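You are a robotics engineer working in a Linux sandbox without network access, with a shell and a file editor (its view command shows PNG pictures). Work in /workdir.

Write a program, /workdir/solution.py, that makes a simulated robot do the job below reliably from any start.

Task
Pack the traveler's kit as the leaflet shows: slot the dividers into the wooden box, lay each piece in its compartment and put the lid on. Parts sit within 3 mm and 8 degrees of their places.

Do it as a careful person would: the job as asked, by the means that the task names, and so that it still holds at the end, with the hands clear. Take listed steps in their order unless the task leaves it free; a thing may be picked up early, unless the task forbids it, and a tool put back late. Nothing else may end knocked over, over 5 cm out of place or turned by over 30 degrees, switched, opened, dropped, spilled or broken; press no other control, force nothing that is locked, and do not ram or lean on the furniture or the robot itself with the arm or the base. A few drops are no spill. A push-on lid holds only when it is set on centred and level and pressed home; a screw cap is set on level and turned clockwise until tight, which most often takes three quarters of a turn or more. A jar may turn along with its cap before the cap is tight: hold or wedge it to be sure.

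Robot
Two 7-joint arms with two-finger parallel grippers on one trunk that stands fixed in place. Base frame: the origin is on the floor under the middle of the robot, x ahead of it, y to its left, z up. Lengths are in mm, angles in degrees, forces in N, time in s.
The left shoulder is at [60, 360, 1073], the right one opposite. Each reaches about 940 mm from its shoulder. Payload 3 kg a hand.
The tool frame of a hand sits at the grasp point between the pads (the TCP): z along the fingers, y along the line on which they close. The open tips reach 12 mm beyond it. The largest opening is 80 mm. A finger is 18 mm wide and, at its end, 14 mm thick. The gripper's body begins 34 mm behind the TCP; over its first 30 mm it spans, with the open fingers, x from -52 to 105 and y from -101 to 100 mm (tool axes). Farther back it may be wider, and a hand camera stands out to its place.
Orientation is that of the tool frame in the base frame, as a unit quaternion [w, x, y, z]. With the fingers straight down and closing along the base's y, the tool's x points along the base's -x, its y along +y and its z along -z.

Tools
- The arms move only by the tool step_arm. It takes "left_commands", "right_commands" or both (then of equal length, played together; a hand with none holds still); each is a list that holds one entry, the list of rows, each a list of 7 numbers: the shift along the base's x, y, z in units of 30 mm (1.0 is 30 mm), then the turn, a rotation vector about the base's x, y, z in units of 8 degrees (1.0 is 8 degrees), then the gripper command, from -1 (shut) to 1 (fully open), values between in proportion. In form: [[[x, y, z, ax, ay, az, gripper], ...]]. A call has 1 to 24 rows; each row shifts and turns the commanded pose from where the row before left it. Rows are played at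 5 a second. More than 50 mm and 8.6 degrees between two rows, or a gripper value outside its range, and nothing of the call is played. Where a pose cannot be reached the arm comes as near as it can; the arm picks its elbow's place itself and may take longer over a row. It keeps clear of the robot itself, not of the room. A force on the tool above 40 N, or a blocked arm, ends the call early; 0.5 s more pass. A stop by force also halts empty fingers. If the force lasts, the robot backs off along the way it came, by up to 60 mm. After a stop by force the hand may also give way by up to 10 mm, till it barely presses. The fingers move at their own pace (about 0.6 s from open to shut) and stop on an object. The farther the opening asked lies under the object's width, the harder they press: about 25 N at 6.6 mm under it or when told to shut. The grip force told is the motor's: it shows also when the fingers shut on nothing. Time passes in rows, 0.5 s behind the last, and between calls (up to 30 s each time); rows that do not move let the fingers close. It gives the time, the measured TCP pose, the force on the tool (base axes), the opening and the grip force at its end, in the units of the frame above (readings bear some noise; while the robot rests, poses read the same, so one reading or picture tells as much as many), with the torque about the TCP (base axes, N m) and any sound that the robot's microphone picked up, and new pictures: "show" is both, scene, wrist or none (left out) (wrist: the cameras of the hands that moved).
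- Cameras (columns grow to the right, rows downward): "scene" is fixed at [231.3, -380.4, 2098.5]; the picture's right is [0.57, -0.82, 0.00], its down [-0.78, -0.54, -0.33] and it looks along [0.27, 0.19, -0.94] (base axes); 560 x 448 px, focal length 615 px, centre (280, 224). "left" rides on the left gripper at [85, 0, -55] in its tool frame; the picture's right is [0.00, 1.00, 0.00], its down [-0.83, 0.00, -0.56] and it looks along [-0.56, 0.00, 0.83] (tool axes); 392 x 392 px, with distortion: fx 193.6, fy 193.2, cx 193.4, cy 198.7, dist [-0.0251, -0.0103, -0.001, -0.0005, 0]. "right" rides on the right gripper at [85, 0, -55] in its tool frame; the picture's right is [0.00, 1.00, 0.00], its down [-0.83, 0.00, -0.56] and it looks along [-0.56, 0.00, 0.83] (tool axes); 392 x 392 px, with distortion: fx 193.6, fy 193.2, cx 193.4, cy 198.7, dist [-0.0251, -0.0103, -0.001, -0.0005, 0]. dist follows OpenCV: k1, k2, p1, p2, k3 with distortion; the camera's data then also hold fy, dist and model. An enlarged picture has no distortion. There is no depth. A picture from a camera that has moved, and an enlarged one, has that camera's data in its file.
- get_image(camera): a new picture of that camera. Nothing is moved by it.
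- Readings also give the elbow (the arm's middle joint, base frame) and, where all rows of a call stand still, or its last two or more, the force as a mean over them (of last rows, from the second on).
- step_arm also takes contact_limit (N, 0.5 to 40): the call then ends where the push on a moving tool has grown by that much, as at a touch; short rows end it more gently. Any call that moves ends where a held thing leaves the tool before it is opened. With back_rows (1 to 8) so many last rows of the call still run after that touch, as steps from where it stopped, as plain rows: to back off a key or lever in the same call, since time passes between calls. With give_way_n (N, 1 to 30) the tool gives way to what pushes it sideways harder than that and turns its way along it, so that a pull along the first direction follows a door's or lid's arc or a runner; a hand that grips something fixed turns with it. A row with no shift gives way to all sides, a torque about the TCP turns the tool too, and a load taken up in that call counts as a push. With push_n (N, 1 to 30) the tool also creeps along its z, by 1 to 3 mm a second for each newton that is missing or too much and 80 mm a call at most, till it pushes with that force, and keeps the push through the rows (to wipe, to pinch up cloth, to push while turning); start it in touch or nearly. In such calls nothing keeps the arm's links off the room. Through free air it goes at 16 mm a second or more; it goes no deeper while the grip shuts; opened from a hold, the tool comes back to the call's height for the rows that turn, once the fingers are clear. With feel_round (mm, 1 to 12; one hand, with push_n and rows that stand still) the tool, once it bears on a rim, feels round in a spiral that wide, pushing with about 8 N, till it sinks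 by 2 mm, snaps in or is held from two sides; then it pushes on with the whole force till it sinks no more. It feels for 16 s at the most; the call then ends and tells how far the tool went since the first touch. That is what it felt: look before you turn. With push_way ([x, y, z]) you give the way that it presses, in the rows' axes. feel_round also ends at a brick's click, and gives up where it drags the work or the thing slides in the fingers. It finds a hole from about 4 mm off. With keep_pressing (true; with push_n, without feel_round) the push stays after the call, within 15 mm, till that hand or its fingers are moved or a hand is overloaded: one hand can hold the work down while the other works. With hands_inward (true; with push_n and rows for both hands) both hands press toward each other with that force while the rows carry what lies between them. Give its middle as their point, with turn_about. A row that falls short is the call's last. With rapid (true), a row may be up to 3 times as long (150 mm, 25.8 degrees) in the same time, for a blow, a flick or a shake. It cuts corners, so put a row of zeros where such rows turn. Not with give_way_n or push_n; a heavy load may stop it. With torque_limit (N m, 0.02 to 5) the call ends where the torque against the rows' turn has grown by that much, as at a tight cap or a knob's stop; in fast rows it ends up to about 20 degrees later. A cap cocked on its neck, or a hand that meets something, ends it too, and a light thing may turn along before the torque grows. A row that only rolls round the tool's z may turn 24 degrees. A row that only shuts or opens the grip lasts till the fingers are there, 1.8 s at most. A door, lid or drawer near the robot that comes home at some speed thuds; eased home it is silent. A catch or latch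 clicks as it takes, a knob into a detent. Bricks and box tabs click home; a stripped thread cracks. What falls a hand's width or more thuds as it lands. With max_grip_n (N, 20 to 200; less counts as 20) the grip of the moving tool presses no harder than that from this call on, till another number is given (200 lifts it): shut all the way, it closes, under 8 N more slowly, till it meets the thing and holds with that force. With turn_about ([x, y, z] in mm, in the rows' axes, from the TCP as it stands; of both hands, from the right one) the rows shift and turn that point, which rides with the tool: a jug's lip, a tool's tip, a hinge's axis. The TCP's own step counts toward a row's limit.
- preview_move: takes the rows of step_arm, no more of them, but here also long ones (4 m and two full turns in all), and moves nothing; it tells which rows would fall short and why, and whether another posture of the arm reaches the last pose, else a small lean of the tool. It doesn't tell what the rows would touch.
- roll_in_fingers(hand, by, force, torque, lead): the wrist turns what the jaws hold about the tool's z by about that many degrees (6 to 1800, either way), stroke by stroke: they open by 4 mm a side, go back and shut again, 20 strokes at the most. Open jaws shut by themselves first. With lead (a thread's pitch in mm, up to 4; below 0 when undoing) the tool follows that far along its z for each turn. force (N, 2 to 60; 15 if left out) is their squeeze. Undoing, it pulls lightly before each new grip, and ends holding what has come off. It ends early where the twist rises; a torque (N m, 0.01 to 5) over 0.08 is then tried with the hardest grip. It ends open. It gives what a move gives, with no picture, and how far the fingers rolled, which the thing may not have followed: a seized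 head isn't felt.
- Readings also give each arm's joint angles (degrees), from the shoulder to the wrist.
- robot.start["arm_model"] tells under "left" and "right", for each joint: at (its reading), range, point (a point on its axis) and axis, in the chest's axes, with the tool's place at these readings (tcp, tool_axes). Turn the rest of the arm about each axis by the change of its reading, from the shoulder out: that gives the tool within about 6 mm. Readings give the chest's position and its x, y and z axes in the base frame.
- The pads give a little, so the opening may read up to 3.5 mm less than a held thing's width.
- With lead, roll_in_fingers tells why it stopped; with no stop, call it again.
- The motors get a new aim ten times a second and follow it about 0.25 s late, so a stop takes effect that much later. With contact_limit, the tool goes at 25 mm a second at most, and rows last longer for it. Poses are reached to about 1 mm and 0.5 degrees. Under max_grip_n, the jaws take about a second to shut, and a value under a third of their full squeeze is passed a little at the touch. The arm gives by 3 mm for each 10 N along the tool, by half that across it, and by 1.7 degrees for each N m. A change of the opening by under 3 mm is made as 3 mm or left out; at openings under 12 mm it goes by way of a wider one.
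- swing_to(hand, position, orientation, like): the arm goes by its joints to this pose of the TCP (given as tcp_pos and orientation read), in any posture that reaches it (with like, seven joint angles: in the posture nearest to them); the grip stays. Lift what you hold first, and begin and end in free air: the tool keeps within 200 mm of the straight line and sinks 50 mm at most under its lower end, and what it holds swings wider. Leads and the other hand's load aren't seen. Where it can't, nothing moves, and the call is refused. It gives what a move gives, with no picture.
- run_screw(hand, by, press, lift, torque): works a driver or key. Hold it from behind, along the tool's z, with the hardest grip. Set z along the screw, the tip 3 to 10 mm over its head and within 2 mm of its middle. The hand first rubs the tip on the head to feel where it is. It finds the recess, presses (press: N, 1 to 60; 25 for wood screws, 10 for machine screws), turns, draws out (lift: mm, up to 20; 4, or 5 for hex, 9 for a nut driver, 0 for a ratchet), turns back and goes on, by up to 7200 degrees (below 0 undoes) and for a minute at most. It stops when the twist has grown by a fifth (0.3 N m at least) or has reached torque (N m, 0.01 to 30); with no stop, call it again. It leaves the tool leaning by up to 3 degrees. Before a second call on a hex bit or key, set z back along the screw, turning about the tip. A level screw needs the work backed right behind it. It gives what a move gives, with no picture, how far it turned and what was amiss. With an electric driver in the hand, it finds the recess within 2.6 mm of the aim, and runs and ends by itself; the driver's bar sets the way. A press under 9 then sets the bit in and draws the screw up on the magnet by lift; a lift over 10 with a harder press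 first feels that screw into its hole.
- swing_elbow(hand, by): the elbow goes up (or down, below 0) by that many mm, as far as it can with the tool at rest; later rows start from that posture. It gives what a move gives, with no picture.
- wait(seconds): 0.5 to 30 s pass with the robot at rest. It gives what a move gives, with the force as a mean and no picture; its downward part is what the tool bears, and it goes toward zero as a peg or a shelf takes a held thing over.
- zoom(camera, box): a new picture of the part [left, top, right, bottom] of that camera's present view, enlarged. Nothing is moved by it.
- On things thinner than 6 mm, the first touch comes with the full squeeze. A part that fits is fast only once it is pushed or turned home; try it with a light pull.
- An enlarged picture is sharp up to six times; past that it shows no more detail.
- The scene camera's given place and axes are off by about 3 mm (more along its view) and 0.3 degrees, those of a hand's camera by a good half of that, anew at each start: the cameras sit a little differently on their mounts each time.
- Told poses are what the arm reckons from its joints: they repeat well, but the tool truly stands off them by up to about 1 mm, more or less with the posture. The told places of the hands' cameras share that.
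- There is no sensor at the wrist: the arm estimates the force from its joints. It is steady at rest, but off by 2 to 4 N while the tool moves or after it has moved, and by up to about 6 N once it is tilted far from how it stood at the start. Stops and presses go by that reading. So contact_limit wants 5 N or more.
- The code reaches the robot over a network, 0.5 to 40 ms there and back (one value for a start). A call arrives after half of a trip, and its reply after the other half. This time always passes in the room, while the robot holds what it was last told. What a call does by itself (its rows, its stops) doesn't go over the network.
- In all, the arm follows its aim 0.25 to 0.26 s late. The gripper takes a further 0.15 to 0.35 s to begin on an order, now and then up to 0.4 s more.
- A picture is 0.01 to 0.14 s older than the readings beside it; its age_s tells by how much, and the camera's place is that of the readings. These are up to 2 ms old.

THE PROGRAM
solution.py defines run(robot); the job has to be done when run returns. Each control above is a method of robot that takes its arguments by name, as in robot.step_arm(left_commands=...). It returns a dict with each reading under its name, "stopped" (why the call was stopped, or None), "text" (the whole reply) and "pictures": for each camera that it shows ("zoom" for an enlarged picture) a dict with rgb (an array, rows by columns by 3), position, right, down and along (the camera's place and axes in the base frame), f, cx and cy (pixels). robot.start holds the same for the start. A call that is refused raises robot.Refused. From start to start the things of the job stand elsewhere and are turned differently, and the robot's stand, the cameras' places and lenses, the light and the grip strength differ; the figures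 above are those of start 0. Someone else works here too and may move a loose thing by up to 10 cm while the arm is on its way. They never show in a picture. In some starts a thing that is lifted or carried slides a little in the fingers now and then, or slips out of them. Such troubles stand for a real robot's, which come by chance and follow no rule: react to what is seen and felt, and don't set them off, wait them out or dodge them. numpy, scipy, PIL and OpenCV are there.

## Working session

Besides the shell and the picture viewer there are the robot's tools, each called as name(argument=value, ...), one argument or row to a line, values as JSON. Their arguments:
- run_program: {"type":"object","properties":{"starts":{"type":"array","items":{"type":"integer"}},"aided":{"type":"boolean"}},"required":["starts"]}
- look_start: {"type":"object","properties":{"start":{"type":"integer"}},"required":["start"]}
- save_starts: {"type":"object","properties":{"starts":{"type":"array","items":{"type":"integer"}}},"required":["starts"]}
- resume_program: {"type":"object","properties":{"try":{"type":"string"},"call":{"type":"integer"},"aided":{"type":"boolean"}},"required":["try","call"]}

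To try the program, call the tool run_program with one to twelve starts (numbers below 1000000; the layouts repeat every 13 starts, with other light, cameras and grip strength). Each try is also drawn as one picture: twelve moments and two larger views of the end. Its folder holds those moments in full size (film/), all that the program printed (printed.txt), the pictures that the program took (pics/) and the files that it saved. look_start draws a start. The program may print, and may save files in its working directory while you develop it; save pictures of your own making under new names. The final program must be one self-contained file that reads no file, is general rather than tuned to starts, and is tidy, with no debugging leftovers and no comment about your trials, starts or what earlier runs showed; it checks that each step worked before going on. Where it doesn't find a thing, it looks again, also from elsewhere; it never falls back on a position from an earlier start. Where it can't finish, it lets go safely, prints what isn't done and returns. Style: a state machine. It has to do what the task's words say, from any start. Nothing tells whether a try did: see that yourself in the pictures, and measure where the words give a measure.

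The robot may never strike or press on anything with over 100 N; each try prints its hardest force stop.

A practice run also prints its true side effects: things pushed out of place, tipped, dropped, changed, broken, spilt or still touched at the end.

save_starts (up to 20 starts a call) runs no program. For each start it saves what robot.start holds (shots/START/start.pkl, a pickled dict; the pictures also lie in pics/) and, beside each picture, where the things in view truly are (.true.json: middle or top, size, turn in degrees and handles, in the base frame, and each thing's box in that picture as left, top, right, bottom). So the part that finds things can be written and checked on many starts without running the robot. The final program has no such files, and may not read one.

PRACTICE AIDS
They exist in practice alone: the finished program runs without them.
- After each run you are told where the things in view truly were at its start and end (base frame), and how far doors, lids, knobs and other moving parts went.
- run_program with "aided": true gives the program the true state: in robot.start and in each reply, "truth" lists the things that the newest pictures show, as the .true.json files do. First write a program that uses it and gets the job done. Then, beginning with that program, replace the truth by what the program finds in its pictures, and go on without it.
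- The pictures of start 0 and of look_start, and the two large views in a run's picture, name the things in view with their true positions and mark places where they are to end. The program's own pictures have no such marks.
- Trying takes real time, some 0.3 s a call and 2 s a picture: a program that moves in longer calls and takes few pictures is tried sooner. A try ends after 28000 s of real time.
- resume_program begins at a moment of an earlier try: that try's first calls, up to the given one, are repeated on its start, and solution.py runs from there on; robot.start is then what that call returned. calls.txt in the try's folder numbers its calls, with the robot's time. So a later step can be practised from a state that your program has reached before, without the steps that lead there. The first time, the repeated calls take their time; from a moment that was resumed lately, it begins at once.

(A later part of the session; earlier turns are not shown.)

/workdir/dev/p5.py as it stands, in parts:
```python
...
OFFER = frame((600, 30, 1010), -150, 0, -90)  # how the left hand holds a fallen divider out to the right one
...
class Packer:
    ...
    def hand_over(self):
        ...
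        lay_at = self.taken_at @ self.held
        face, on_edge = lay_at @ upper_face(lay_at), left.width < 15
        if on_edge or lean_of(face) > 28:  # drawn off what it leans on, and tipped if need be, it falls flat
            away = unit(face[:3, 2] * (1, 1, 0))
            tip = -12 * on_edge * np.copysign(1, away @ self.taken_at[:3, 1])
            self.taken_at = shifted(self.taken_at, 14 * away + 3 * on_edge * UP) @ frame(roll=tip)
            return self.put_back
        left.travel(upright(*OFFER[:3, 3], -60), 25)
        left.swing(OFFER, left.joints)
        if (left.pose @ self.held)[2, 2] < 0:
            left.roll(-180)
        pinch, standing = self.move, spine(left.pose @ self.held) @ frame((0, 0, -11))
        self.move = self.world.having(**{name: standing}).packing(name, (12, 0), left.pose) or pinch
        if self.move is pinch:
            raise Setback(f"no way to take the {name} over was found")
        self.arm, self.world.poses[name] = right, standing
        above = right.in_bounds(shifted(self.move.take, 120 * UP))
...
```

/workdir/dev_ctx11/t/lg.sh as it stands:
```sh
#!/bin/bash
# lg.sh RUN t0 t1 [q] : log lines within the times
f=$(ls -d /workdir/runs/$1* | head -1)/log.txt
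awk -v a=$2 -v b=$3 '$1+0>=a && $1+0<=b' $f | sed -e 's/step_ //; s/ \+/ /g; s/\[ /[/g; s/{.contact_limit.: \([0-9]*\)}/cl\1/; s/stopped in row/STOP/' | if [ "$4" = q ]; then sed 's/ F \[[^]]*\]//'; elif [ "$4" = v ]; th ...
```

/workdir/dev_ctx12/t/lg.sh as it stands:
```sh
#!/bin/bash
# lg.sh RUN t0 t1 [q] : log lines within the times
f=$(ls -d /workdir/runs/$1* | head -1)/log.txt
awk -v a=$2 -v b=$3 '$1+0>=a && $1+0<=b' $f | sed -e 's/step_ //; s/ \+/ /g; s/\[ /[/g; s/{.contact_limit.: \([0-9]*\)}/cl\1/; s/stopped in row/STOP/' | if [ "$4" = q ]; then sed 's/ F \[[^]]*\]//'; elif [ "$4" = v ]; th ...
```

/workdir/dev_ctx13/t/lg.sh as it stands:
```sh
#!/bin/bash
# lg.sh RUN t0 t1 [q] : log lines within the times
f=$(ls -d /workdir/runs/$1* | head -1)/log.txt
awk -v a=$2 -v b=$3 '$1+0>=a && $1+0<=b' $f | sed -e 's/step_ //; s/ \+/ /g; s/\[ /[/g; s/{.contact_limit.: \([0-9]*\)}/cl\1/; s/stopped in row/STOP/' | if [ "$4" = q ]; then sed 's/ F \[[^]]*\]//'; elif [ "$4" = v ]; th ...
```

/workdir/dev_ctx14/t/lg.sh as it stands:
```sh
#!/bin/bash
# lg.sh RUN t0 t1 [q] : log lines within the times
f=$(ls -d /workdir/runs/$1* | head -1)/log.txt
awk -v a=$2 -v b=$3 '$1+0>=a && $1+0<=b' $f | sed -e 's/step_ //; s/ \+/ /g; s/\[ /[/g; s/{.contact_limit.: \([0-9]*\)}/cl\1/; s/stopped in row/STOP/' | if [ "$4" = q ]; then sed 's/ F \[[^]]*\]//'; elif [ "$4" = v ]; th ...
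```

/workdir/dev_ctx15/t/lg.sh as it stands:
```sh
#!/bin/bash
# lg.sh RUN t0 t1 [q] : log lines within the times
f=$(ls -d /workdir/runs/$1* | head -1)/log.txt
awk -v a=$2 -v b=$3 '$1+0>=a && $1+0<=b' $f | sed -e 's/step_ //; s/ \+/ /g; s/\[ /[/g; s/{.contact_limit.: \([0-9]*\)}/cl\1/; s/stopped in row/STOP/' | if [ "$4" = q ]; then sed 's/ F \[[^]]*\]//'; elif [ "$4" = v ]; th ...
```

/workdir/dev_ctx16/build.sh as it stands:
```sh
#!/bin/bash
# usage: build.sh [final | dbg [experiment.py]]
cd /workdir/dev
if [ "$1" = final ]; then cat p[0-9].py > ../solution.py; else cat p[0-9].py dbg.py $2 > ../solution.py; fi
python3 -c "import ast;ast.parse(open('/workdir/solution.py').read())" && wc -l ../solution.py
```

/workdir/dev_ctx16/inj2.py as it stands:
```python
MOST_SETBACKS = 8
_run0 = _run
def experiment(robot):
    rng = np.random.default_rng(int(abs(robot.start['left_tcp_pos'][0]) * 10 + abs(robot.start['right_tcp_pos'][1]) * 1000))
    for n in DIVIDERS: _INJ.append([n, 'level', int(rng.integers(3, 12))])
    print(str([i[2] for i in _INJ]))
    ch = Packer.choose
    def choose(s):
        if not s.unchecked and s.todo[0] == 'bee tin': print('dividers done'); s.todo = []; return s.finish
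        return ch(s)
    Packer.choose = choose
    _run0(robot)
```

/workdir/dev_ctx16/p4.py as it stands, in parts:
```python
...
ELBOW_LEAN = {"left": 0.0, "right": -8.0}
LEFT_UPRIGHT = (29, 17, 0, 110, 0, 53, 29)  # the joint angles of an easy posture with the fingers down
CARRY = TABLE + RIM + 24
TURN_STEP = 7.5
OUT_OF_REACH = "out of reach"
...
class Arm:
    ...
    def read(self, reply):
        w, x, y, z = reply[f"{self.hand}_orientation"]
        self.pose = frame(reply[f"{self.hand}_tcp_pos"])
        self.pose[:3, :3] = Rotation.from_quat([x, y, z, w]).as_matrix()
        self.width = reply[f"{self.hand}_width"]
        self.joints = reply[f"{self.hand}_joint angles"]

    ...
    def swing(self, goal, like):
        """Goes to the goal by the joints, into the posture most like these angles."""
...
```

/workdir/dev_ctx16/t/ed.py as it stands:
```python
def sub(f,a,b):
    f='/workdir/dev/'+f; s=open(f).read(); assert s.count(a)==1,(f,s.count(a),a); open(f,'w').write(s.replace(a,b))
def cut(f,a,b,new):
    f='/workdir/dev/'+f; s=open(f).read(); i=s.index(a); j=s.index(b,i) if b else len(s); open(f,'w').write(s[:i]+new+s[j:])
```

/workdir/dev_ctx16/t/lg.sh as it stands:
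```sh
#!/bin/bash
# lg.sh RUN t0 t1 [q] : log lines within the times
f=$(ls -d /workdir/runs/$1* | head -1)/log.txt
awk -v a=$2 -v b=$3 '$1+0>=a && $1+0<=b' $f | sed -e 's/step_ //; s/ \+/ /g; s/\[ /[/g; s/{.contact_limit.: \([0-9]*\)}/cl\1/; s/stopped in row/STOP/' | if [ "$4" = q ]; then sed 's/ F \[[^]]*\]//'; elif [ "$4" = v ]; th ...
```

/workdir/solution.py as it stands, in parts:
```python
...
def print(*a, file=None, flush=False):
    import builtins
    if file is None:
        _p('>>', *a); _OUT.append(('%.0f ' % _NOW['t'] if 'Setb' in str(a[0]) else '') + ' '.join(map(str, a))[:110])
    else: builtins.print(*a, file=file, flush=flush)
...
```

run_program(
  starts=[310,312,318,319,320,321],
  aided=true,
)

```text
start 310: the program ran to its end; ended at 744 s after 461 calls; force stops 0; side effects: none; picture: runs/068_start310/film.png
truly, at the start (base frame, mm): keepsake box middle [800.0, -153.0, 760.0], turned 43.0 degrees; long divider middle [637.0, 121.0, 755.0], turned -89.0 degrees; short divider middle [569.0, 120.0, 755.0], turned -89.0 degrees; short divider middle [603.0, 120.0, 755.0], turned -89.0 degrees; bee seal tin middle [570.0, -193.0, 748.0], turned -122.0 degrees; tree seal tin middle [805.0, -473.0, 748.0], turned 10.0 degrees; teal washi tape middle [684.0, -462.0, 747.0], turned -25.0 degrees; postage stamp box middle [651.0, -357.0, 748.0], turned 68.0 degrees; pink ticket bundle middle [609.0, -70.0, 748.0], turned 13.0 degrees; manila tag bundle middle [883.0, -423.0, 747.0], turned 5.0 degrees; red washi tape middle [842.0, -347.0, 747.0], turned -36.0 degrees; little brass key middle [631.0, -161.0, 753.0], turned -90.0 degrees; keepsake box lid middle [810.0, 127.0, 756.0], turned -96.0 degrees; divider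 rest middle [603.0, 120.0, 746.0], turned -89.0 degrees; key rest middle [630.0, -160.0, 745.0], turned -90.0 degrees; teal box left front ear middle [607.0, 387.0, 741.0], turned to -0.0 degrees (shut 90.0, open 0.0)
truly, at the end (base frame, mm): keepsake box middle [761.0, -145.0, 760.0], turned 89.0 degrees; long divider middle [761.0, -145.0, 756.0], turned 89.0 degrees; short divider middle [762.0, -121.0, 756.0], turned 179.0 degrees; short divider middle [760.0, -190.0, 756.0], turned -1.0 degrees; bee seal tin middle [570.0, -193.0, 748.0], turned -122.0 degrees; tree seal tin middle [805.0, -473.0, 748.0], turned 10.0 degrees; teal washi tape middle [684.0, -462.0, 747.0], turned -25.0 degrees; postage stamp box middle [651.0, -357.0, 748.0], turned 68.0 degrees; pink ticket bundle middle [609.0, -70.0, 748.0], turned 13.0 degrees; manila tag bundle middle [883.0, -423.0, 747.0], turned 5.0 degrees; red washi tape middle [842.0, -347.0, 747.0], turned -36.0 degrees; little brass key middle [631.0, -161.0, 753.0], turned -90.0 degrees; keepsake box lid middle [810.0, 127.0, 756.0], turned -96.0 degrees; teal box left front ear middle [607.0, 387.0, 741.0], turned to -0.0 degrees (shut 90.0, open 0.0); teal box left side middle [606.0, 489.0, 741.0], turned to 0.0 degrees (shut 90.0, open 0.0); key rest middle [630.0, -160.0, 745.0], turned -90.0 degrees
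truly, parts that move: teal box left front ear turns from 90 (shut) to 0 (open) degrees: -0 at the start, -0 to -0 on the way, -0 at the end; teal box left side turns from 90 (shut) to 0 (open) degrees: 0 at the start, 0 to 0 on the way, 0 at the end; teal box left back ear turns from 90 (shut) to 0 (open) degrees: 0 at the start, 0 to 0 on the way, 0 at the end; teal box inner wall turns from 90 (shut) to 0 (open) degrees: -0 at the start, -0 to -0 on the way, -0 at the end; teal box wall top turns from 90 (shut) to 0 (open) degrees: -0 at the start, -0 to -0 on the way, -0 at the end
[6, 17, 8]
127 Setback: the held thing slipped out of the fingers.
lon side 0.6 q0.97
295 Setback: the held thing slipped out of the fingers.
fir side 0.3 q0.99
463 Setback: the held thing slipped out of the fingers.
546 Setback: the second short divider is not where it was.
sec side 0.7 q0.96
dividers done
pics 88 cpu 207

start 312: the program ran to its end; ended at 585 s after 379 calls; force stops 0; side effects: none; picture: runs/068_start312/film.png
truly, at the start (base frame, mm): keepsake box middle [772.0, -143.0, 760.0], turned -89.0 degrees; long divider middle [668.0, 153.0, 755.0], turned -99.0 degrees; short divider middle [601.0, 164.0, 755.0], turned -99.0 degrees; short divider middle [634.0, 158.0, 755.0], turned -99.0 degrees; bee seal tin middle [771.0, -343.0, 748.0], turned 51.0 degrees; tree seal tin middle [694.0, -400.0, 748.0], turned 107.0 degrees; teal washi tape middle [836.0, -382.0, 747.0], turned -91.0 degrees; postage stamp box middle [629.0, -236.0, 748.0], turned -45.0 degrees; pink ticket bundle middle [592.0, -390.0, 748.0], turned 144.0 degrees; manila tag bundle middle [644.0, -482.0, 747.0], turned 40.0 degrees; red washi tape middle [806.0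, -471.0, 747.0], turned -8.0 degrees; little brass key middle [615.0, -28.0, 753.0], turned -84.0 degrees; keepsake box lid middle [825.0, 128.0, 756.0], turned -89.0 degrees; divider rest middle [634.0, 158.0, 746.0], turned -99.0 degrees; key rest middle [613.0, -27.0, 745.0], turned -84.0 degrees; teal box inner wall middle [735.0, 327.0, 741.0], turned to -0.0 degrees (shut 90.0, open 0.0)
truly, at the end (base frame, mm): keepsake box middle [740.0, -123.0, 760.0], turned -89.0 degrees; long divider middle [740.0, -123.0, 756.0], turned -89.0 degrees; short divider middle [741.0, -147.0, 756.0], turned -179.0 degrees; short divider middle [739.0, -78.0, 756.0], turned 1.0 degrees; bee seal tin middle [771.0, -343.0, 748.0], turned 51.0 degrees; tree seal tin middle [694.0, -400.0, 748.0], turned 107.0 degrees; teal washi tape middle [836.0, -382.0, 747.0], turned -91.0 degrees; postage stamp box middle [629.0, -236.0, 748.0], turned -45.0 degrees; pink ticket bundle middle [592.0, -390.0, 748.0], turned 144.0 degrees; manila tag bundle middle [644.0, -482.0, 747.0], turned 40.0 degrees; red washi tape middle [806.0, -471.0, 747.0], turned -8.0 degrees; little brass key middle [615.0, -28.0, 753.0], turned -84.0 degrees; keepsake box lid middle [825.0, 128.0, 756.0], turned -89.0 degrees; teal box left front ear middle [607.0, 387.0, 741.0], turned to -0.0 degrees (shut 90.0, open 0.0); teal box left side middle [606.0, 489.0, 741.0], turned to 0.0 degrees (shut 90.0, open 0.0); teal box left back ear middle [607.0, 590.0, 741.0], turned to 0.0 degrees (shut 90.0, open 0.0)
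truly, parts that move: teal box inner wall turns from 90 (shut) to 0 (open) degrees: -0 at the start, -0 to -0 on the way, -0 at the end; teal box left front ear turns from 90 (shut) to 0 (open) degrees: -0 at the start, -0 to -0 on the way, -0 at the end; teal box left side turns from 90 (shut) to 0 (open) degrees: 0 at the start, 0 to 0 on the way, 0 at the end; teal box left back ear turns from 90 (shut) to 0 (open) degrees: 0 at the start, 0 to 0 on the way, 0 at the end; teal box wall top turns from 90 (shut) to 0 (open) degrees: -0 at the start, -0 to -0 on the way, -0 at the end
[9, 15, 12]
118 Setback: the held thing slipped out of the fingers.
lon side 0.5 q0.97
289 Setback: the held thing slipped out of the fingers.
fir side 0.2 q0.96
461 Setback: the held thing slipped out of the fingers.
sec side 0.3 q0.97
dividers done
pics 77 cpu 157

start 318: the program ran to its end; ended at 1268 s after 750 calls; force stops 0; side effects: none; picture: runs/068_start318/film.png
truly, at the start (base frame, mm): keepsake box middle [779.0, -116.0, 760.0], turned -89.0 degrees; long divider middle [649.0, 148.0, 755.0], turned -95.0 degrees; short divider middle [581.0, 153.0, 755.0], turned -95.0 degrees; short divider middle [615.0, 150.0, 755.0], turned -95.0 degrees; bee seal tin middle [877.0, -448.0, 748.0], turned -18.0 degrees; tree seal tin middle [652.0, -458.0, 748.0], turned 31.0 degrees; teal washi tape middle [839.0, -312.0, 747.0], turned 142.0 degrees; postage stamp box middle [589.0, -70.0, 748.0], turned 90.0 degrees; pink ticket bundle middle [564.0, -194.0, 748.0], turned -109.0 degrees; manila tag bundle middle [763.0, -392.0, 747.0], turned 30.0 degrees; red washi tape middle [911.0, -113.0, 747.0], turned 125.0 degrees; little brass key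 middle [643.0, -159.0, 753.0], turned -80.0 degrees; keepsake box lid middle [805.0, 152.0, 756.0], turned -77.0 degrees; divider rest middle [615.0, 150.0, 746.0], turned -95.0 degrees; teal box left front ear middle [607.0, 387.0, 741.0], turned to -0.0 degrees (shut 90.0, open 0.0); teal box inner wall middle [735.0, 327.0, 741.0], turned to -0.0 degrees (shut 90.0, open 0.0)
truly, at the end (base frame, mm): keepsake box middle [757.0, -155.0, 760.0], turned -99.0 degrees; long divider middle [757.0, -156.0, 756.0], turned -99.0 degrees; short divider middle [754.0, -179.0, 756.0], turned 171.0 degrees; short divider middle [764.0, -111.0, 756.0], turned 172.0 degrees; bee seal tin middle [877.0, -448.0, 748.0], turned -18.0 degrees; tree seal tin middle [652.0, -458.0, 748.0], turned 31.0 degrees; teal washi tape middle [839.0, -312.0, 747.0], turned 142.0 degrees; postage stamp box middle [589.0, -70.0, 748.0], turned 90.0 degrees; pink ticket bundle middle [564.0, -194.0, 748.0], turned -109.0 degrees; manila tag bundle middle [763.0, -392.0, 747.0], turned 30.0 degrees; red washi tape middle [911.0, -113.0, 747.0], turned 125.0 degrees; little brass key middle [643.0, -159.0, 753.0], turned -80.0 degrees; keepsake box lid middle [805.0, 152.0, 756.0], turned -77.0 degrees; teal box left front ear middle [607.0, 387.0, 741.0], turned to -0.0 degrees (shut 90.0, open 0.0); teal box left side middle [606.0, 489.0, 741.0], turned to 0.0 degrees (shut 90.0, open 0.0); key rest middle [641.0, -158.0, 745.0], turned -80.0 degrees
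truly, parts that move: teal box left front ear turns from 90 (shut) to 0 (open) degrees: -0 at the start, -0 to -0 on the way, -0 at the end; teal box inner wall turns from 90 (shut) to 0 (open) degrees: -0 at the start, -0 to -0 on the way, -0 at the end; teal box left side turns from 90 (shut) to 0 (open) degrees: 0 at the start, 0 to 0 on the way, 0 at the end; teal box left back ear turns from 90 (shut) to 0 (open) degrees: 0 at the start, 0 to 0 on the way, 0 at the end; teal box wall top turns from 90 (shut) to 0 (open) degrees: -0 at the start, -0 to -0 on the way, -0 at the end
[14, 14, 15]
126 Setback: the held thing slipped out of the fingers.
lon side 0.2 q0.97
286 Setback: the held thing slipped out of the fingers.
389 Setback: it found no way there; nothing moved.
510 Setback: it found no way there; nothing moved.
fir side 0.6 q1.00
884 Setback: the held thing slipped out of the fingers.
1074 Setback: the fingers found no second short divider.
sec side 0.3 q0.97
dividers done
pics 127 cpu 337

start 319: the program ran to its end; ended at 827 s after 449 calls; force stops 0; side effects: none; picture: runs/068_start319/film.png
truly, at the start (base frame, mm): keepsake box middle [782.0, -127.0, 760.0], turned -89.0 degrees; long divider middle [643.0, 134.0, 755.0], turned -95.0 degrees; short divider middle [575.0, 140.0, 755.0], turned -95.0 degrees; short divider middle [609.0, 137.0, 755.0], turned -95.0 degrees; bee seal tin middle [587.0, -448.0, 748.0], turned 6.0 degrees; tree seal tin middle [695.0, -289.0, 748.0], turned 170.0 degrees; teal washi tape middle [873.0, -305.0, 747.0], turned 47.0 degrees; postage stamp box middle [664.0, -152.0, 748.0], turned 18.0 degrees; pink ticket bundle middle [615.0, -364.0, 748.0], turned 23.0 degrees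; manila tag bundle middle [720.0, -385.0, 747.0], turned -167.0 degrees; red washi tape middle [933.0, -458.0, 747.0], turned -34.0 degrees; little brass key middle [598.0, -66.0, 753.0], turned -65.0 degrees; keepsake box lid middle [792.0, 138.0, 756.0], turned -83.0 degrees; divider rest middle [609.0, 137.0, 746.0], turned -95.0 degrees; key rest middle [597.0, -65.0, 745.0], turned -65.0 degrees; teal box left front ear middle [607.0, 387.0, 741.0], turned to -0.0 degrees (shut 90.0, open 0.0)
truly, at the end (base frame, mm): keepsake box middle [765.0, -127.0, 760.0], turned -74.0 degrees; long divider middle [765.0, -128.0, 756.0], turned -74.0 degrees; short divider middle [575.0, 140.0, 755.0], turned -96.0 degrees; short divider middle [793.0, -225.0, 767.0], turned -156.0 degrees; bee seal tin middle [587.0, -448.0, 748.0], turned 6.0 degrees; tree seal tin middle [695.0, -289.0, 748.0], turned 170.0 degrees; teal washi tape middle [873.0, -305.0, 747.0], turned 47.0 degrees; postage stamp box middle [664.0, -152.0, 748.0], turned 18.0 degrees; pink ticket bundle middle [615.0, -364.0, 748.0], turned 23.0 degrees; manila tag bundle middle [720.0, -385.0, 747.0], turned -167.0 degrees; red washi tape middle [933.0, -458.0, 747.0], turned -34.0 degrees; little brass key middle [598.0, -66.0, 753.0], turned -65.0 degrees; keepsake box lid middle [792.0, 138.0, 756.0], turned -83.0 degrees; teal box left front ear middle [607.0, 387.0, 741.0], turned to -0.0 degrees (shut 90.0, open 0.0); teal box left side middle [606.0, 489.0, 741.0], turned to 0.0 degrees (shut 90.0, open 0.0); teal box left back ear middle [607.0, 590.0, 741.0], turned to 0.0 degrees (shut 90.0, open 0.0)
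truly, parts that move: teal box left front ear turns from 90 (shut) to 0 (open) degrees: -0 at the start, -0 to -0 on the way, -0 at the end; teal box left side turns from 90 (shut) to 0 (open) degrees: 0 at the start, 0 to 0 on the way, 0 at the end; teal box left back ear turns from 90 (shut) to 0 (open) degrees: 0 at the start, 0 to 0 on the way, 0 at the end; teal box inner wall turns from 90 (shut) to 0 (open) degrees: -0 at the start, -0 to -0 on the way, -0 at the end
[7, 16, 9]
121 Setback: the held thing slipped out of the fingers.
lon side 0.1 q0.96
274 Setback: the held thing slipped out of the fingers.
385 Setback: the held thing slipped out of the fingers.
463 Setback: no way to the first short divider was found.
538 Setback: no way to the first short divider was found.
606 Setback: no way to the first short divider was found.
680 Setback: no way to the first short divider was found.
751 Setback: no way to the first short divider was found.
822 Setback: no way to the first short divider was found.
Not done: first short divider, second short divider, bee tin, tree tin, teal tape, stamp box, pink tickets, ma
pics 96 cpu 349

start 320: the program ran to its end; ended at 826 s after 513 calls; force stops 1, the hardest at 40 N; side effects: none; picture: runs/068_start320/film.png
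truly, at the start (base frame, mm): keepsake box middle [813.0, -147.0, 760.0], turned -80.0 degrees; long divider middle [665.0, 130.0, 755.0], turned -90.0 degrees; short divider middle [597.0, 129.0, 755.0], turned -90.0 degrees; short divider middle [631.0, 129.0, 755.0], turned -90.0 degrees; bee seal tin middle [715.0, -478.0, 748.0], turned -172.0 degrees; tree seal tin middle [795.0, -369.0, 748.0], turned 5.0 degrees; teal washi tape middle [791.0, -434.0, 747.0], turned -143.0 degrees; postage stamp box middle [655.0, -57.0, 748.0], turned 104.0 degrees; pink ticket bundle middle [605.0, -291.0, 748.0], turned -173.0 degrees; manila tag bundle middle [930.0, -338.0, 747.0], turned 133.0 degrees; red washi tape middle [855.0, -444.0, 747.0], turned 23.0 degrees; little brass key middle [618.0, -169.0, 753.0], turned -98.0 degrees; keepsake box lid middle [805.0, 127.0, 756.0], turned -94.0 degrees; divider rest middle [631.0, 129.0, 746.0], turned -90.0 degrees; key rest middle [617.0, -168.0, 745.0], turned -98.0 degrees; teal box left front ear middle [607.0, 387.0, 741.0], turned to -0.0 degrees (shut 90.0, open 0.0)
truly, at the end (base frame, mm): keepsake box middle [766.0, -137.0, 760.0], turned -84.0 degrees; long divider middle [766.0, -137.0, 756.0], turned -84.0 degrees; short divider middle [769.0, -160.0, 756.0], turned -174.0 degrees; short divider middle [762.0, -92.0, 756.0], turned -174.0 degrees; bee seal tin middle [715.0, -478.0, 748.0], turned -172.0 degrees; tree seal tin middle [795.0, -369.0, 748.0], turned 5.0 degrees; teal washi tape middle [791.0, -434.0, 747.0], turned -143.0 degrees; postage stamp box middle [655.0, -57.0, 748.0], turned 104.0 degrees; pink ticket bundle middle [605.0, -291.0, 748.0], turned -173.0 degrees; manila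 tag bundle middle [930.0, -338.0, 747.0], turned 133.0 degrees; red washi tape middle [855.0, -444.0, 747.0], turned 23.0 degrees; little brass key middle [618.0, -169.0, 753.0], turned -98.0 degrees; keepsake box lid middle [805.0, 127.0, 756.0], turned -94.0 degrees; key rest middle [617.0, -168.0, 745.0], turned -98.0 degrees; teal box left front ear middle [607.0, 387.0, 741.0], turned to -0.0 degrees (shut 90.0, open 0.0); teal box left side middle [606.0, 489.0, 741.0], turned to 0.0 degrees (shut 90.0, open 0.0)
truly, parts that move: teal box left front ear turns from 90 (shut) to 0 (open) degrees: -0 at the start, -0 to -0 on the way, -0 at the end; teal box left side turns from 90 (shut) to 0 (open) degrees: 0 at the start, 0 to 0 on the way, 0 at the end; teal box left back ear turns from 90 (shut) to 0 (open) degrees: 0 at the start, 0 to 0 on the way, 0 at the end; teal box inner wall turns from 90 (shut) to 0 (open) degrees: -0 at the start, -0 to -0 on the way, -0 at the end; teal box wall top turns from 90 (shut) to 0 (open) degrees: -0 at the start, -0 to -0 on the way, -0 at the end
[14, 10, 7]
120 Setback: the held thing slipped out of the fingers.
lon side 0.4 q0.98
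275 Setback: the held thing slipped out of the fingers.
fir side 0.3 q0.97
568 Setback: the held thing slipped out of the fingers.
sec side 0.4 q0.97
dividers done
pics 91 cpu 202

start 321: the program ran to its end; ended at 693 s after 444 calls; force stops 0; side effects: none; picture: runs/068_start321/film.png
truly, at the start (base frame, mm): keepsake box middle [778.0, -140.0, 760.0], turned 78.0 degrees; long divider middle [670.0, 150.0, 755.0], turned -97.0 degrees; short divider middle [602.0, 159.0, 755.0], turned -97.0 degrees; short divider middle [636.0, 155.0, 755.0], turned -97.0 degrees; bee seal tin middle [915.0, -200.0, 748.0], turned 169.0 degrees; tree seal tin middle [600.0, -487.0, 748.0], turned 44.0 degrees; teal washi tape middle [673.0, -336.0, 747.0], turned -7.0 degrees; postage stamp box middle [802.0, -320.0, 748.0], turned 177.0 degrees; pink ticket bundle middle [592.0, -380.0, 748.0], turned 179.0 degrees; manila tag bundle middle [900.0, -484.0, 747.0], turned -163.0 degrees; red washi tape middle [711.0, -440.0, 747.0], turned 116.0 degrees; little brass key middle [587.0, -82.0, 753.0], turned -78.0 degrees; keepsake box lid middle [805.0, 138.0, 756.0], turned -91.0 degrees; divider rest middle [636.0, 155.0, 746.0], turned -97.0 degrees; key rest middle [586.0, -81.0, 745.0], turned -78.0 degrees; teal box left front ear middle [607.0, 387.0, 741.0], turned to -0.0 degrees (shut 90.0, open 0.0)
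truly, at the end (base frame, mm): keepsake box middle [747.0, -121.0, 760.0], turned 97.0 degrees; long divider middle [747.0, -121.0, 756.0], turned 97.0 degrees; short divider middle [753.0, -166.0, 756.0], turned -172.0 degrees; short divider middle [744.0, -97.0, 756.0], turned 8.0 degrees; bee seal tin middle [915.0, -200.0, 748.0], turned 169.0 degrees; tree seal tin middle [600.0, -487.0, 748.0], turned 44.0 degrees; teal washi tape middle [673.0, -336.0, 747.0], turned -7.0 degrees; postage stamp box middle [802.0, -320.0, 748.0], turned 177.0 degrees; pink ticket bundle middle [592.0, -380.0, 748.0], turned 179.0 degrees; manila tag bundle middle [900.0, -484.0, 747.0], turned -163.0 degrees; red washi tape middle [711.0, -440.0, 747.0], turned 116.0 degrees; little brass key middle [587.0, -82.0, 753.0], turned -78.0 degrees; keepsake box lid middle [805.0, 138.0, 756.0], turned -91.0 degrees; teal box left front ear middle [607.0, 387.0, 741.0], turned to -0.0 degrees (shut 90.0, open 0.0); teal box left side middle [606.0, 489.0, 741.0], turned to 0.0 degrees (shut 90.0, open 0.0); teal box left back ear middle [607.0, 590.0, 741.0], turned to 0.0 degrees (shut 90.0, open 0.0)
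truly, parts that move: teal box left front ear turns from 90 (shut) to 0 (open) degrees: -0 at the start, -0 to -0 on the way, -0 at the end; teal box left side turns from 90 (shut) to 0 (open) degrees: 0 at the start, 0 to 0 on the way, 0 at the end; teal box left back ear turns from 90 (shut) to 0 (open) degrees: 0 at the start, 0 to 0 on the way, 0 at the end; teal box inner wall turns from 90 (shut) to 0 (open) degrees: -0 at the start, -0 to -0 on the way, -0 at the end; teal box wall top turns from 90 (shut) to 0 (open) degrees: -0 at the start, -0 to -0 on the way, -0 at the end
[12, 11, 11]
124 Setback: the held thing slipped out of the fingers.
lon side 0.4 q0.97
287 Setback: the held thing slipped out of the fingers.
fir side 0.3 q0.97
438 Setback: the held thing slipped out of the fingers.
sec side 0.2 q0.97
dividers done
pics 87 cpu 185
```

```bash
cd /workdir && grep -h -B1 -A0 "REFUSED swing\|swing l n0.*lean \(89\|90\)" runs/06[3-8]_*/log.txt | grep -v "^--" | sed 's/ F \[[^]]*\]//; s/ \+/ /g' | awk '/REFUSED/{print "REF", prev} /lean (89|90)/ && /swing/{sub(/.* q /,""); print "OK", $0} {prev=$0; sub(/.* q /,"",prev)}' | sort | uniq -c | sort -rn | head -30; grep -n "passed its limit at 40" runs/068_start320/log.txt | cut -c1-150
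```

```text
     15 OK [-36, 28, 61, 129, 130, 48, -81, 409] 
      5 OK [-36, 28, 61, 129, 130, 48, -81, 410] 
      1 REF [36, 18, -5, 104, 2, 58, -30, 263] 
      1 REF [35, 18, -4, 104, 2, 58, -30, 265] 
      1 REF [35, 18, -4, 104, 1, 58, -30, 265] 
      1 REF [29, 67, 53, 40, -77, 85, -93, 153] 
      1 OK [-54, 85, 88, 128, 42, 8, -40, 567] 
      1 OK [-40, 43, 63, 119, 78, 52, -53, 461] 
      1 OK [-36, 28, 61, 129, 131, 48, -81, 409] 
      1 OK [-36, 28, 60, 129, 130, 48, -81, 409] 
540: 737.1 #454 step_ l n1 [579.6, -66.0, 752.3] yaw -90.6 lean 0.3 w 25.2 F [-1.0, 0.4, 2.5] q [40, 48, -1, 95, 1, 36, -52, 173]  stopped in row 1 (l
```

```bash
cd /workdir && python3 - <<'E'
exec(open('/workdir/dev/t/ed.py').read())
sub('p5.py',"left.swing(OFFER, left.joints)","left.swing(OFFER, LEFT_LEVEL)")
sub('p4.py',"""LEFT_UPRIGHT = (29, 17, 0, 110, 0, 53, 29)  # the joint angles of an easy posture with the fingers down
""","""LEFT_UPRIGHT = (29, 17, 0, 110, 0, 53, 29)  # the joint angles of an easy posture with the fingers down
LEFT_LEVEL = (-36, 28, 61, 129, 130, 48, -81)  # and of one with the fingers level, towards the right hand
""")
E
dev/build.sh dbg inj2.py
```

```text
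2556 ../solution.py
```

run_program(
  starts=[322,323,324,325,326],
  aided=true,
)

```text
start 322: the program ran to its end; ended at 541 s after 354 calls; force stops 0; side effects: none; picture: runs/069_start322/film.png
truly, at the start (base frame, mm): keepsake box middle [822.0, -175.0, 760.0], turned -94.0 degrees; long divider middle [681.0, 100.0, 755.0], turned -98.0 degrees; short divider middle [613.0, 109.0, 755.0], turned -98.0 degrees; short divider middle [647.0, 104.0, 755.0], turned -98.0 degrees; bee seal tin middle [896.0, -469.0, 748.0], turned 110.0 degrees; tree seal tin middle [586.0, -432.0, 748.0], turned -15.0 degrees; teal washi tape middle [693.0, -348.0, 747.0], turned 130.0 degrees; postage stamp box middle [684.0, -201.0, 748.0], turned -83.0 degrees; pink ticket bundle middle [707.0, -427.0, 748.0], turned 46.0 degrees; manila tag bundle middle [858.0, -379.0, 747.0], turned 159.0 degrees; red washi tape middle [698.0, -513.0, 747.0], turned 148.0 degrees; little brass key middle [594.0, -101.0, 753.0], turned -77.0 degrees; keepsake box lid middle [826.0, 84.0, 756.0], turned -89.0 degrees; divider rest middle [647.0, 104.0, 746.0], turned -98.0 degrees; key rest middle [593.0, -100.0, 745.0], turned -77.0 degrees; teal box left front ear middle [607.0, 337.0, 741.0], turned to -0.0 degrees (shut 90.0, open 0.0)
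truly, at the end (base frame, mm): keepsake box middle [710.0, -166.0, 760.0], turned -94.0 degrees; long divider middle [710.0, -166.0, 756.0], turned -94.0 degrees; short divider middle [709.0, -189.0, 756.0], turned 176.0 degrees; short divider middle [713.0, -121.0, 756.0], turned 176.0 degrees; bee seal tin middle [896.0, -469.0, 748.0], turned 110.0 degrees; tree seal tin middle [586.0, -432.0, 748.0], turned -15.0 degrees; teal washi tape middle [693.0, -348.0, 747.0], turned 130.0 degrees; postage stamp box middle [800.0, -450.0, 748.0], turned -104.0 degrees; pink ticket bundle middle [707.0, -427.0, 748.0], turned 46.0 degrees; manila tag bundle middle [858.0, -379.0, 747.0], turned 159.0 degrees; red washi tape middle [698.0, -513.0, 747.0], turned 148.0 degrees; little brass key middle [594.0, -101.0, 753.0], turned -77.0 degrees; keepsake box lid middle [826.0, 84.0, 756.0], turned -89.0 degrees; teal box left side middle [606.0, 439.0, 741.0], turned to 0.0 degrees (shut 90.0, open 0.0); teal box left front ear middle [607.0, 337.0, 741.0], turned to -0.0 degrees (shut 90.0, open 0.0); teal box left back ear middle [607.0, 540.0, 741.0], turned to 0.0 degrees (shut 90.0, open 0.0)
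truly, parts that move: teal box left front ear turns from 90 (shut) to 0 (open) degrees: -0 at the start, -0 to -0 on the way, -0 at the end; teal box left side turns from 90 (shut) to 0 (open) degrees: 0 at the start, 0 to 0 on the way, 0 at the end; teal box left back ear turns from 90 (shut) to 0 (open) degrees: 0 at the start, 0 to 0 on the way, 0 at the end; teal box inner wall turns from 90 (shut) to 0 (open) degrees: -0 at the start, -0 to -0 on the way, -0 at the end; teal box wall top turns from 90 (shut) to 0 (open) degrees: -0 at the start, -0 to -0 on the way, -0 at the end
[4, 4, 5]
144 Setback: the held thing slipped out of the fingers.
lon side 0.1 q0.97
293 Setback: the held thing slipped out of the fingers.
fir side 0.3 q0.99
427 Setback: the held thing slipped out of the fingers.
sec side 0.5 q0.97
dividers done
pics 67 cpu 121

start 323: the program ran to its end; ended at 820 s after 497 calls; force stops 0; side effects: none; picture: runs/069_start323/film.png
truly, at the start (base frame, mm): keepsake box middle [800.0, -153.0, 760.0], turned 43.0 degrees; long divider middle [637.0, 121.0, 755.0], turned -89.0 degrees; short divider middle [569.0, 120.0, 755.0], turned -89.0 degrees; short divider middle [603.0, 120.0, 755.0], turned -89.0 degrees; bee seal tin middle [570.0, -193.0, 748.0], turned -122.0 degrees; tree seal tin middle [805.0, -473.0, 748.0], turned 10.0 degrees; teal washi tape middle [684.0, -462.0, 747.0], turned -25.0 degrees; postage stamp box middle [651.0, -357.0, 748.0], turned 68.0 degrees; pink ticket bundle middle [609.0, -70.0, 748.0], turned 13.0 degrees; manila tag bundle middle [883.0, -423.0, 747.0], turned 5.0 degrees; red washi tape middle [842.0, -347.0, 747.0], turned -36.0 degrees; little brass key middle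 [631.0, -161.0, 753.0], turned -90.0 degrees; keepsake box lid middle [810.0, 127.0, 756.0], turned -96.0 degrees; divider rest middle [603.0, 120.0, 746.0], turned -89.0 degrees; teal box inner wall middle [735.0, 327.0, 741.0], turned to -0.0 degrees (shut 90.0, open 0.0); key rest middle [630.0, -160.0, 745.0], turned -90.0 degrees
truly, at the end (base frame, mm): keepsake box middle [740.0, -175.0, 760.0], turned 80.0 degrees; long divider middle [740.0, -175.0, 756.0], turned 80.0 degrees; short divider middle [733.0, -219.0, 756.0], turned 170.0 degrees; short divider middle [745.0, -151.0, 756.0], turned 170.0 degrees; bee seal tin middle [570.0, -193.0, 748.0], turned -122.0 degrees; tree seal tin middle [805.0, -473.0, 748.0], turned 10.0 degrees; teal washi tape middle [684.0, -462.0, 747.0], turned -25.0 degrees; postage stamp box middle [651.0, -357.0, 748.0], turned 68.0 degrees; pink ticket bundle middle [609.0, -70.0, 748.0], turned 13.0 degrees; manila tag bundle middle [883.0, -423.0, 747.0], turned 5.0 degrees; red washi tape middle [842.0, -347.0, 747.0], turned -36.0 degrees; little brass key middle [631.0, -161.0, 753.0], turned -90.0 degrees; keepsake box lid middle [810.0, 127.0, 756.0], turned -96.0 degrees; teal box left front ear middle [607.0, 387.0, 741.0], turned to -0.0 degrees (shut 90.0, open 0.0); teal box left side middle [606.0, 489.0, 741.0], turned to 0.0 degrees (shut 90.0, open 0.0); key rest middle [630.0, -160.0, 745.0], turned -90.0 degrees
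truly, parts that move: teal box inner wall turns from 90 (shut) to 0 (open) degrees: -0 at the start, -0 to -0 on the way, -0 at the end; teal box left front ear turns from 90 (shut) to 0 (open) degrees: -0 at the start, -0 to -0 on the way, -0 at the end; teal box left side turns from 90 (shut) to 0 (open) degrees: 0 at the start, 0 to 0 on the way, 0 at the end; teal box left back ear turns from 90 (shut) to 0 (open) degrees: 0 at the start, 0 to 0 on the way, 0 at the end; teal box wall top turns from 90 (shut) to 0 (open) degrees: -0 at the start, -0 to -0 on the way, -0 at the end
[6, 6, 5]
80 Setback: the fingers did not get the box's wall.
160 Setback: the held thing slipped out of the fingers.
297 Setback: it found no way there; nothing moved.
lon side 0.2 q0.96
505 Setback: the held thing slipped out of the fingers.
fir side 0.4 q0.97
705 Setback: the held thing slipped out of the fingers.
sec side 0.1 q0.97
dividers done
pics 87 cpu 200

start 324: the program ran to its end; ended at 700 s after 438 calls; force stops 0; side effects: none; picture: runs/069_start324/film.png
truly, at the start (base frame, mm): keepsake box middle [775.0, -137.0, 760.0], turned -86.0 degrees; long divider middle [689.0, 146.0, 755.0], turned -77.0 degrees; short divider middle [623.0, 131.0, 755.0], turned -77.0 degrees; short divider middle [656.0, 139.0, 755.0], turned -77.0 degrees; bee seal tin middle [892.0, -321.0, 748.0], turned 44.0 degrees; tree seal tin middle [646.0, -256.0, 748.0], turned -50.0 degrees; teal washi tape middle [608.0, -353.0, 747.0], turned 137.0 degrees; postage stamp box middle [620.0, -162.0, 748.0], turned -90.0 degrees; pink ticket bundle middle [692.0, -425.0, 748.0], turned 68.0 degrees; manila tag bundle middle [794.0, -384.0, 747.0], turned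 -18.0 degrees; red washi tape middle [908.0, -162.0, 747.0], turned -176.0 degrees; little brass key middle [610.0, -80.0, 753.0], turned -112.0 degrees; keepsake box lid middle [825.0, 146.0, 756.0], turned -87.0 degrees; divider rest middle [656.0, 139.0, 746.0], turned -77.0 degrees; key rest middle [610.0, -79.0, 745.0], turned -112.0 degrees; teal box inner wall middle [735.0, 327.0, 741.0], turned to -0.0 degrees (shut 90.0, open 0.0)
truly, at the end (base frame, mm): keepsake box middle [742.0, -116.0, 760.0], turned -86.0 degrees; long divider middle [742.0, -116.0, 756.0], turned -86.0 degrees; short divider middle [744.0, -140.0, 756.0], turned -176.0 degrees; short divider middle [739.0, -71.0, 756.0], turned -176.0 degrees; bee seal tin middle [892.0, -321.0, 748.0], turned 44.0 degrees; tree seal tin middle [646.0, -256.0, 748.0], turned -50.0 degrees; teal washi tape middle [608.0, -353.0, 747.0], turned 137.0 degrees; postage stamp box middle [620.0, -162.0, 748.0], turned -90.0 degrees; pink ticket bundle middle [692.0, -425.0, 748.0], turned 68.0 degrees; manila tag bundle middle [794.0, -384.0, 747.0], turned -18.0 degrees; red washi tape middle [908.0, -162.0, 747.0], turned -176.0 degrees; little brass key middle [610.0, -80.0, 753.0], turned -112.0 degrees; keepsake box lid middle [825.0, 146.0, 756.0], turned -87.0 degrees; teal box left front ear middle [607.0, 387.0, 741.0], turned to -0.0 degrees (shut 90.0, open 0.0); teal box left side middle [606.0, 489.0, 741.0], turned to 0.0 degrees (shut 90.0, open 0.0); teal box left back ear middle [607.0, 590.0, 741.0], turned to 0.0 degrees (shut 90.0, open 0.0)
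truly, parts that move: teal box inner wall turns from 90 (shut) to 0 (open) degrees: -0 at the start, -0 to -0 on the way, -0 at the end; teal box left front ear turns from 90 (shut) to 0 (open) degrees: -0 at the start, -0 to -0 on the way, -0 at the end; teal box left side turns from 90 (shut) to 0 (open) degrees: 0 at the start, 0 to 0 on the way, 0 at the end; teal box left back ear turns from 90 (shut) to 0 (open) degrees: 0 at the start, 0 to 0 on the way, 0 at the end; teal box wall top turns from 90 (shut) to 0 (open) degrees: -0 at the start, -0 to -0 on the way, -0 at the end
[10, 6, 4]
114 Setback: the held thing slipped out of the fingers.
lon side 0.4 q0.97
286 Setback: the first short divider is not where it was.
329 Setback: the held thing slipped out of the fingers.
fir side 0.1 q0.97
526 Setback: the held thing slipped out of the fingers.
sec side 0.4 q0.97
dividers done
pics 74 cpu 145

start 325: the program ran to its end; ended at 749 s after 448 calls; force stops 0; side effects: none; picture: runs/069_start325/film.png
truly, at the start (base frame, mm): keepsake box middle [772.0, -143.0, 760.0], turned -89.0 degrees; long divider middle [668.0, 153.0, 755.0], turned -99.0 degrees; short divider middle [601.0, 164.0, 755.0], turned -99.0 degrees; short divider middle [634.0, 158.0, 755.0], turned -99.0 degrees; bee seal tin middle [771.0, -343.0, 748.0], turned 51.0 degrees; tree seal tin middle [694.0, -400.0, 748.0], turned 107.0 degrees; teal washi tape middle [836.0, -382.0, 747.0], turned -91.0 degrees; postage stamp box middle [629.0, -236.0, 748.0], turned -45.0 degrees; pink ticket bundle middle [592.0, -390.0, 748.0], turned 144.0 degrees; manila tag bundle middle [644.0, -482.0, 747.0], turned 40.0 degrees; red washi tape middle [806.0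, -471.0, 747.0], turned -8.0 degrees; little brass key middle [615.0, -28.0, 753.0], turned -84.0 degrees; keepsake box lid middle [825.0, 128.0, 756.0], turned -89.0 degrees; divider rest middle [634.0, 158.0, 746.0], turned -99.0 degrees; teal box inner wall middle [735.0, 327.0, 741.0], turned to -0.0 degrees (shut 90.0, open 0.0); teal box wall top middle [735.0, 357.0, 741.0], turned to -0.0 degrees (shut 90.0, open 0.0)
truly, at the end (base frame, mm): keepsake box middle [739.0, -124.0, 760.0], turned -89.0 degrees; long divider middle [740.0, -124.0, 756.0], turned -89.0 degrees; short divider middle [739.0, -79.0, 756.0], turned 1.0 degrees; short divider middle [740.0, -148.0, 756.0], turned -179.0 degrees; bee seal tin middle [771.0, -343.0, 748.0], turned 51.0 degrees; tree seal tin middle [694.0, -400.0, 748.0], turned 107.0 degrees; teal washi tape middle [836.0, -382.0, 747.0], turned -91.0 degrees; postage stamp box middle [629.0, -236.0, 748.0], turned -45.0 degrees; pink ticket bundle middle [592.0, -390.0, 748.0], turned 144.0 degrees; manila tag bundle middle [644.0, -482.0, 747.0], turned 40.0 degrees; red washi tape middle [806.0, -471.0, 747.0], turned -8.0 degrees; little brass key middle [615.0, -28.0, 753.0], turned -84.0 degrees; keepsake box lid middle [825.0, 128.0, 756.0], turned -89.0 degrees; teal box left front ear middle [607.0, 387.0, 741.0], turned to -0.0 degrees (shut 90.0, open 0.0); teal box left side middle [606.0, 489.0, 741.0], turned to 0.0 degrees (shut 90.0, open 0.0); teal box left back ear middle [607.0, 590.0, 741.0], turned to 0.0 degrees (shut 90.0, open 0.0)
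truly, parts that move: teal box inner wall turns from 90 (shut) to 0 (open) degrees: -0 at the start, -0 to -0 on the way, -0 at the end; teal box wall top turns from 90 (shut) to 0 (open) degrees: -0 at the start, -0 to -0 on the way, -0 at the end; teal box left front ear turns from 90 (shut) to 0 (open) degrees: -0 at the start, -0 to -0 on the way, -0 at the end; teal box left side turns from 90 (shut) to 0 (open) degrees: 0 at the start, 0 to 0 on the way, 0 at the end; teal box left back ear turns from 90 (shut) to 0 (open) degrees: 0 at the start, 0 to 0 on the way, 0 at the end
[9, 11, 5]
109 Setback: the held thing slipped out of the fingers.
lon side 0.4 q0.97
322 Setback: the held thing slipped out of the fingers.
fir side 0.6 q0.99
557 Setback: the held thing slipped out of the fingers.
633 Setback: the held thing slipped out of the fingers.
sec side 0.3 q0.97
dividers done
pics 79 cpu 178

start 326: the program ran to its end; ended at 701 s after 434 calls; force stops 0; side effects: none; picture: runs/069_start326/film.png
truly, at the start (base frame, mm): keepsake box middle [795.0, -131.0, 760.0], turned -92.0 degrees; long divider middle [671.0, 136.0, 755.0], turned -79.0 degrees; short divider middle [605.0, 123.0, 755.0], turned -79.0 degrees; short divider middle [638.0, 130.0, 755.0], turned -79.0 degrees; bee seal tin middle [896.0, -335.0, 748.0], turned 111.0 degrees; tree seal tin middle [833.0, -459.0, 748.0], turned 161.0 degrees; teal washi tape middle [913.0, -122.0, 747.0], turned 162.0 degrees; postage stamp box middle [613.0, -37.0, 748.0], turned -133.0 degrees; pink ticket bundle middle [627.0, -424.0, 748.0], turned 36.0 degrees; manila tag bundle middle [781.0, -364.0, 747.0], turned -44.0 degrees; red washi tape middle [600.0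, -257.0, 747.0], turned -128.0 degrees; little brass key middle [671.0, -240.0, 753.0], turned -73.0 degrees; keepsake box lid middle [824.0, 148.0, 756.0], turned -105.0 degrees; divider rest middle [638.0, 130.0, 746.0], turned -79.0 degrees; key rest middle [670.0, -239.0, 745.0], turned -73.0 degrees; teal box inner wall middle [735.0, 327.0, 741.0], turned to -0.0 degrees (shut 90.0, open 0.0)
truly, at the end (base frame, mm): keepsake box middle [746.0, -122.0, 760.0], turned -43.0 degrees; long divider middle [746.0, -122.0, 756.0], turned -43.0 degrees; short divider middle [713.0, -91.0, 756.0], turned 47.0 degrees; short divider middle [763.0, -138.0, 756.0], turned -133.0 degrees; bee seal tin middle [896.0, -335.0, 748.0], turned 111.0 degrees; tree seal tin middle [833.0, -459.0, 748.0], turned 161.0 degrees; teal washi tape middle [913.0, -122.0, 747.0], turned 162.0 degrees; postage stamp box middle [613.0, -37.0, 748.0], turned -133.0 degrees; pink ticket bundle middle [627.0, -424.0, 748.0], turned 36.0 degrees; manila tag bundle middle [781.0, -364.0, 747.0], turned -44.0 degrees; red washi tape middle [600.0, -257.0, 747.0], turned -128.0 degrees; little brass key middle [671.0, -240.0, 753.0], turned -73.0 degrees; keepsake box lid middle [824.0, 148.0, 756.0], turned -105.0 degrees; key rest middle [670.0, -239.0, 745.0], turned -73.0 degrees; teal box left front ear middle [607.0, 387.0, 741.0], turned to -0.0 degrees (shut 90.0, open 0.0); teal box left side middle [606.0, 489.0, 741.0], turned to 0.0 degrees (shut 90.0, open 0.0)
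truly, parts that move: teal box inner wall turns from 90 (shut) to 0 (open) degrees: -0 at the start, -0 to -0 on the way, -0 at the end; teal box left front ear turns from 90 (shut) to 0 (open) degrees: -0 at the start, -0 to -0 on the way, -0 at the end; teal box left side turns from 90 (shut) to 0 (open) degrees: 0 at the start, 0 to 0 on the way, 0 at the end; teal box left back ear turns from 90 (shut) to 0 (open) degrees: 0 at the start, 0 to 0 on the way, 0 at the end; teal box wall top turns from 90 (shut) to 0 (open) degrees: -0 at the start, -0 to -0 on the way, -0 at the end
[8, 9, 7]
121 Setback: the held thing slipped out of the fingers.
lon side 0.4 q0.97
306 Setback: the held thing slipped out of the fingers.
fir side 0.2 q0.97
492 Setback: the held thing slipped out of the fingers.
sec side 0.3 q0.97
dividers done
pics 75 cpu 156
```

```bash
cd /workdir && W=175 dev/t/lg.sh 069_start323 66 81 | tail -14; W=150 dev/t/lg.sh 069_start323 284 298 q | tail -7; grep -c "did not get the box" runs/0[4-6]*/printed.txt | grep -v ":0"
```

```text
 70.9 fit23 box v[7] q0.84 [799.3 -152.9 739.8] 43.6/0.0 moved [0.1 0.3 -0.2] -0.0 err [-0.7 0.1 -0.2] 0.6 tilt 0
 70.9 fit24 box v[7] q0.84 [799.3 -152.9 740. ] 43.6/0.0 moved [0.1 0.3 0. ] -0.0 err [-0.7 0.1 0. ] 0.6 tilt 0
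 70.9 fit25 box v[7] q0.84 [799.3 -152.9 739.8] 43.6/0.0 moved [0.1 0.2 -0.2] -0.0 err [-0.7 0.1 -0.2] 0.6 tilt 0
 72.8 #44 r n5 [810.3, -231.7, 910.6] yaw 43.6 lean 0.2 w 24.5 F [1.3, 1.2, -0.2] 
 73.5 #45 r n1 [818.0, -231.4, 910.3] yaw 43.7 lean 0.2 w 24.5 F [-0.4, 0.2, -0.7] 
 74.6 #46 r n3 [818.8, -232.0, 829.2] yaw 43.5 lean 0.2 w 24.5 F [1.2, 0.1, 0.8] 
 75.6 fit26 box v[8] q0.24 [794.1 -150.3 739.7] 42.3/0.0 moved [-2. 5.5 -0.3] -1.3 err [-2.9 85.7 -0.3] -2.7 tilt 0
 75.6 fit27 box v[8] q0.24 [794. -150.3 740. ] 42.4/0.0 moved [-2. 5.6 0. ] -1.2 err [-3. 85.7 0. ] -2.6 tilt 0
 75.6 fit28 box v[8] q0.19 [798.5 -154.9 740. ] 43.0/0.0 moved [-2. -0.9 -0. ] -0.6 err [1.5 81.1 -0. ] -2.0 tilt 0
 79.3 #49 r n15 [819.0, -231.5, 781.1] yaw 43.5 lean 0.2 w 24.5 F [1.5, 1.4, 0.8] cl8 
 80.4 #50 r n1 [819.0, -231.5, 781.0] yaw 43.5 lean 0.2 w 0.0 F [1.5, 1.5, 0.8] 
 80.4 SETBACK the fingers did not get the box's wall
 80.4 >> Setback: the fingers did not get the box's wall.
 80.4 STATE recover 
 291.7 #167 l n4 [603.1, 13.1, 775.3] yaw -108.1 lean 0.2 w 20.9 q [30, 42, 2, 104, -3, 34, -74, 220] 
 291.7 STATE hand_over long divider
 294.6 #168 l n12 [602.1, 12.5, 1010.2] yaw -108.2 lean 0.2 w 20.9 q [30, 20, 4, 101, -1, 59, -75, 265] 
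 296.9 #169 l n9 [599.4, 30.3, 1010.5] yaw -60.0 lean 0.1 w 20.9 q [33, 18, -2, 104, 1, 58, -29, 267] 
 296.9 REFUSED swing_to it found no way there; nothing moved
 296.9 >> Setback: it found no way there; nothing moved.
 296.9 STATE recover long divider
runs/054_start193/printed.txt:1
runs/060_start2010/printed.txt:1
runs/066_start310/printed.txt:1
runs/069_start323/printed.txt:1
```

```bash
cd /workdir && grep -n "^ *1[67][0-9]\b" runs/069_start323/calls.txt | sed -n 8,14p | cut -c1-140; cat > /tmp/x.py <<'E'
import numpy as np
from scipy.spatial.transform import Rotation as R
def q(yaw, roll):
    x,y,z,w=R.from_euler('ZYX',[yaw,0,roll],degrees=True).as_quat(); return [w,x,y,z]
def run(robot):
    print(robot.start['left_tcp_pos'], robot.start['left_joint angles'])
    home=list(robot.start['left_joint angles']); o0=list(robot.start['left_orientation'])
    out=[]
    for mode in ('direct',)*6+('half',)*6:
        try:
            if mode=='half':
                r=robot.swing_to(hand='left',position=[600,30,1010],orientation=q(-150,-135),like=[0,23,30,116,65,53,-55])
                out.append(str(np.round(r['left_joint angles']).astype(int).tolist()))
            r=robot.swing_to(hand='left',position=[600,30,1010],orientation=q(-150,-90),like=[-36,28,61,129,130,48,-81])
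            out.append(mode+' ok')
        except robot.Refused as e:
            out.append(mode+' REF'); 
            if mode=='direct': continue
        for _ in range(3):
            try: robot.swing_to(hand='left',position=[600,30,1010],orientation=o0,like=home); break
            except robot.Refused: out.append('backREF')
    print(out)
E
cp /tmp/x.py solution.py
```

```text
167:167 291.7 s step_arm
168:168 294.6 s step_arm
169:169 296.9 s step_arm
170:170 298.1 s step_arm
171:171 298.8 s step_arm
172:172 301.1 s step_arm
173:173 304.0 s step_arm
```

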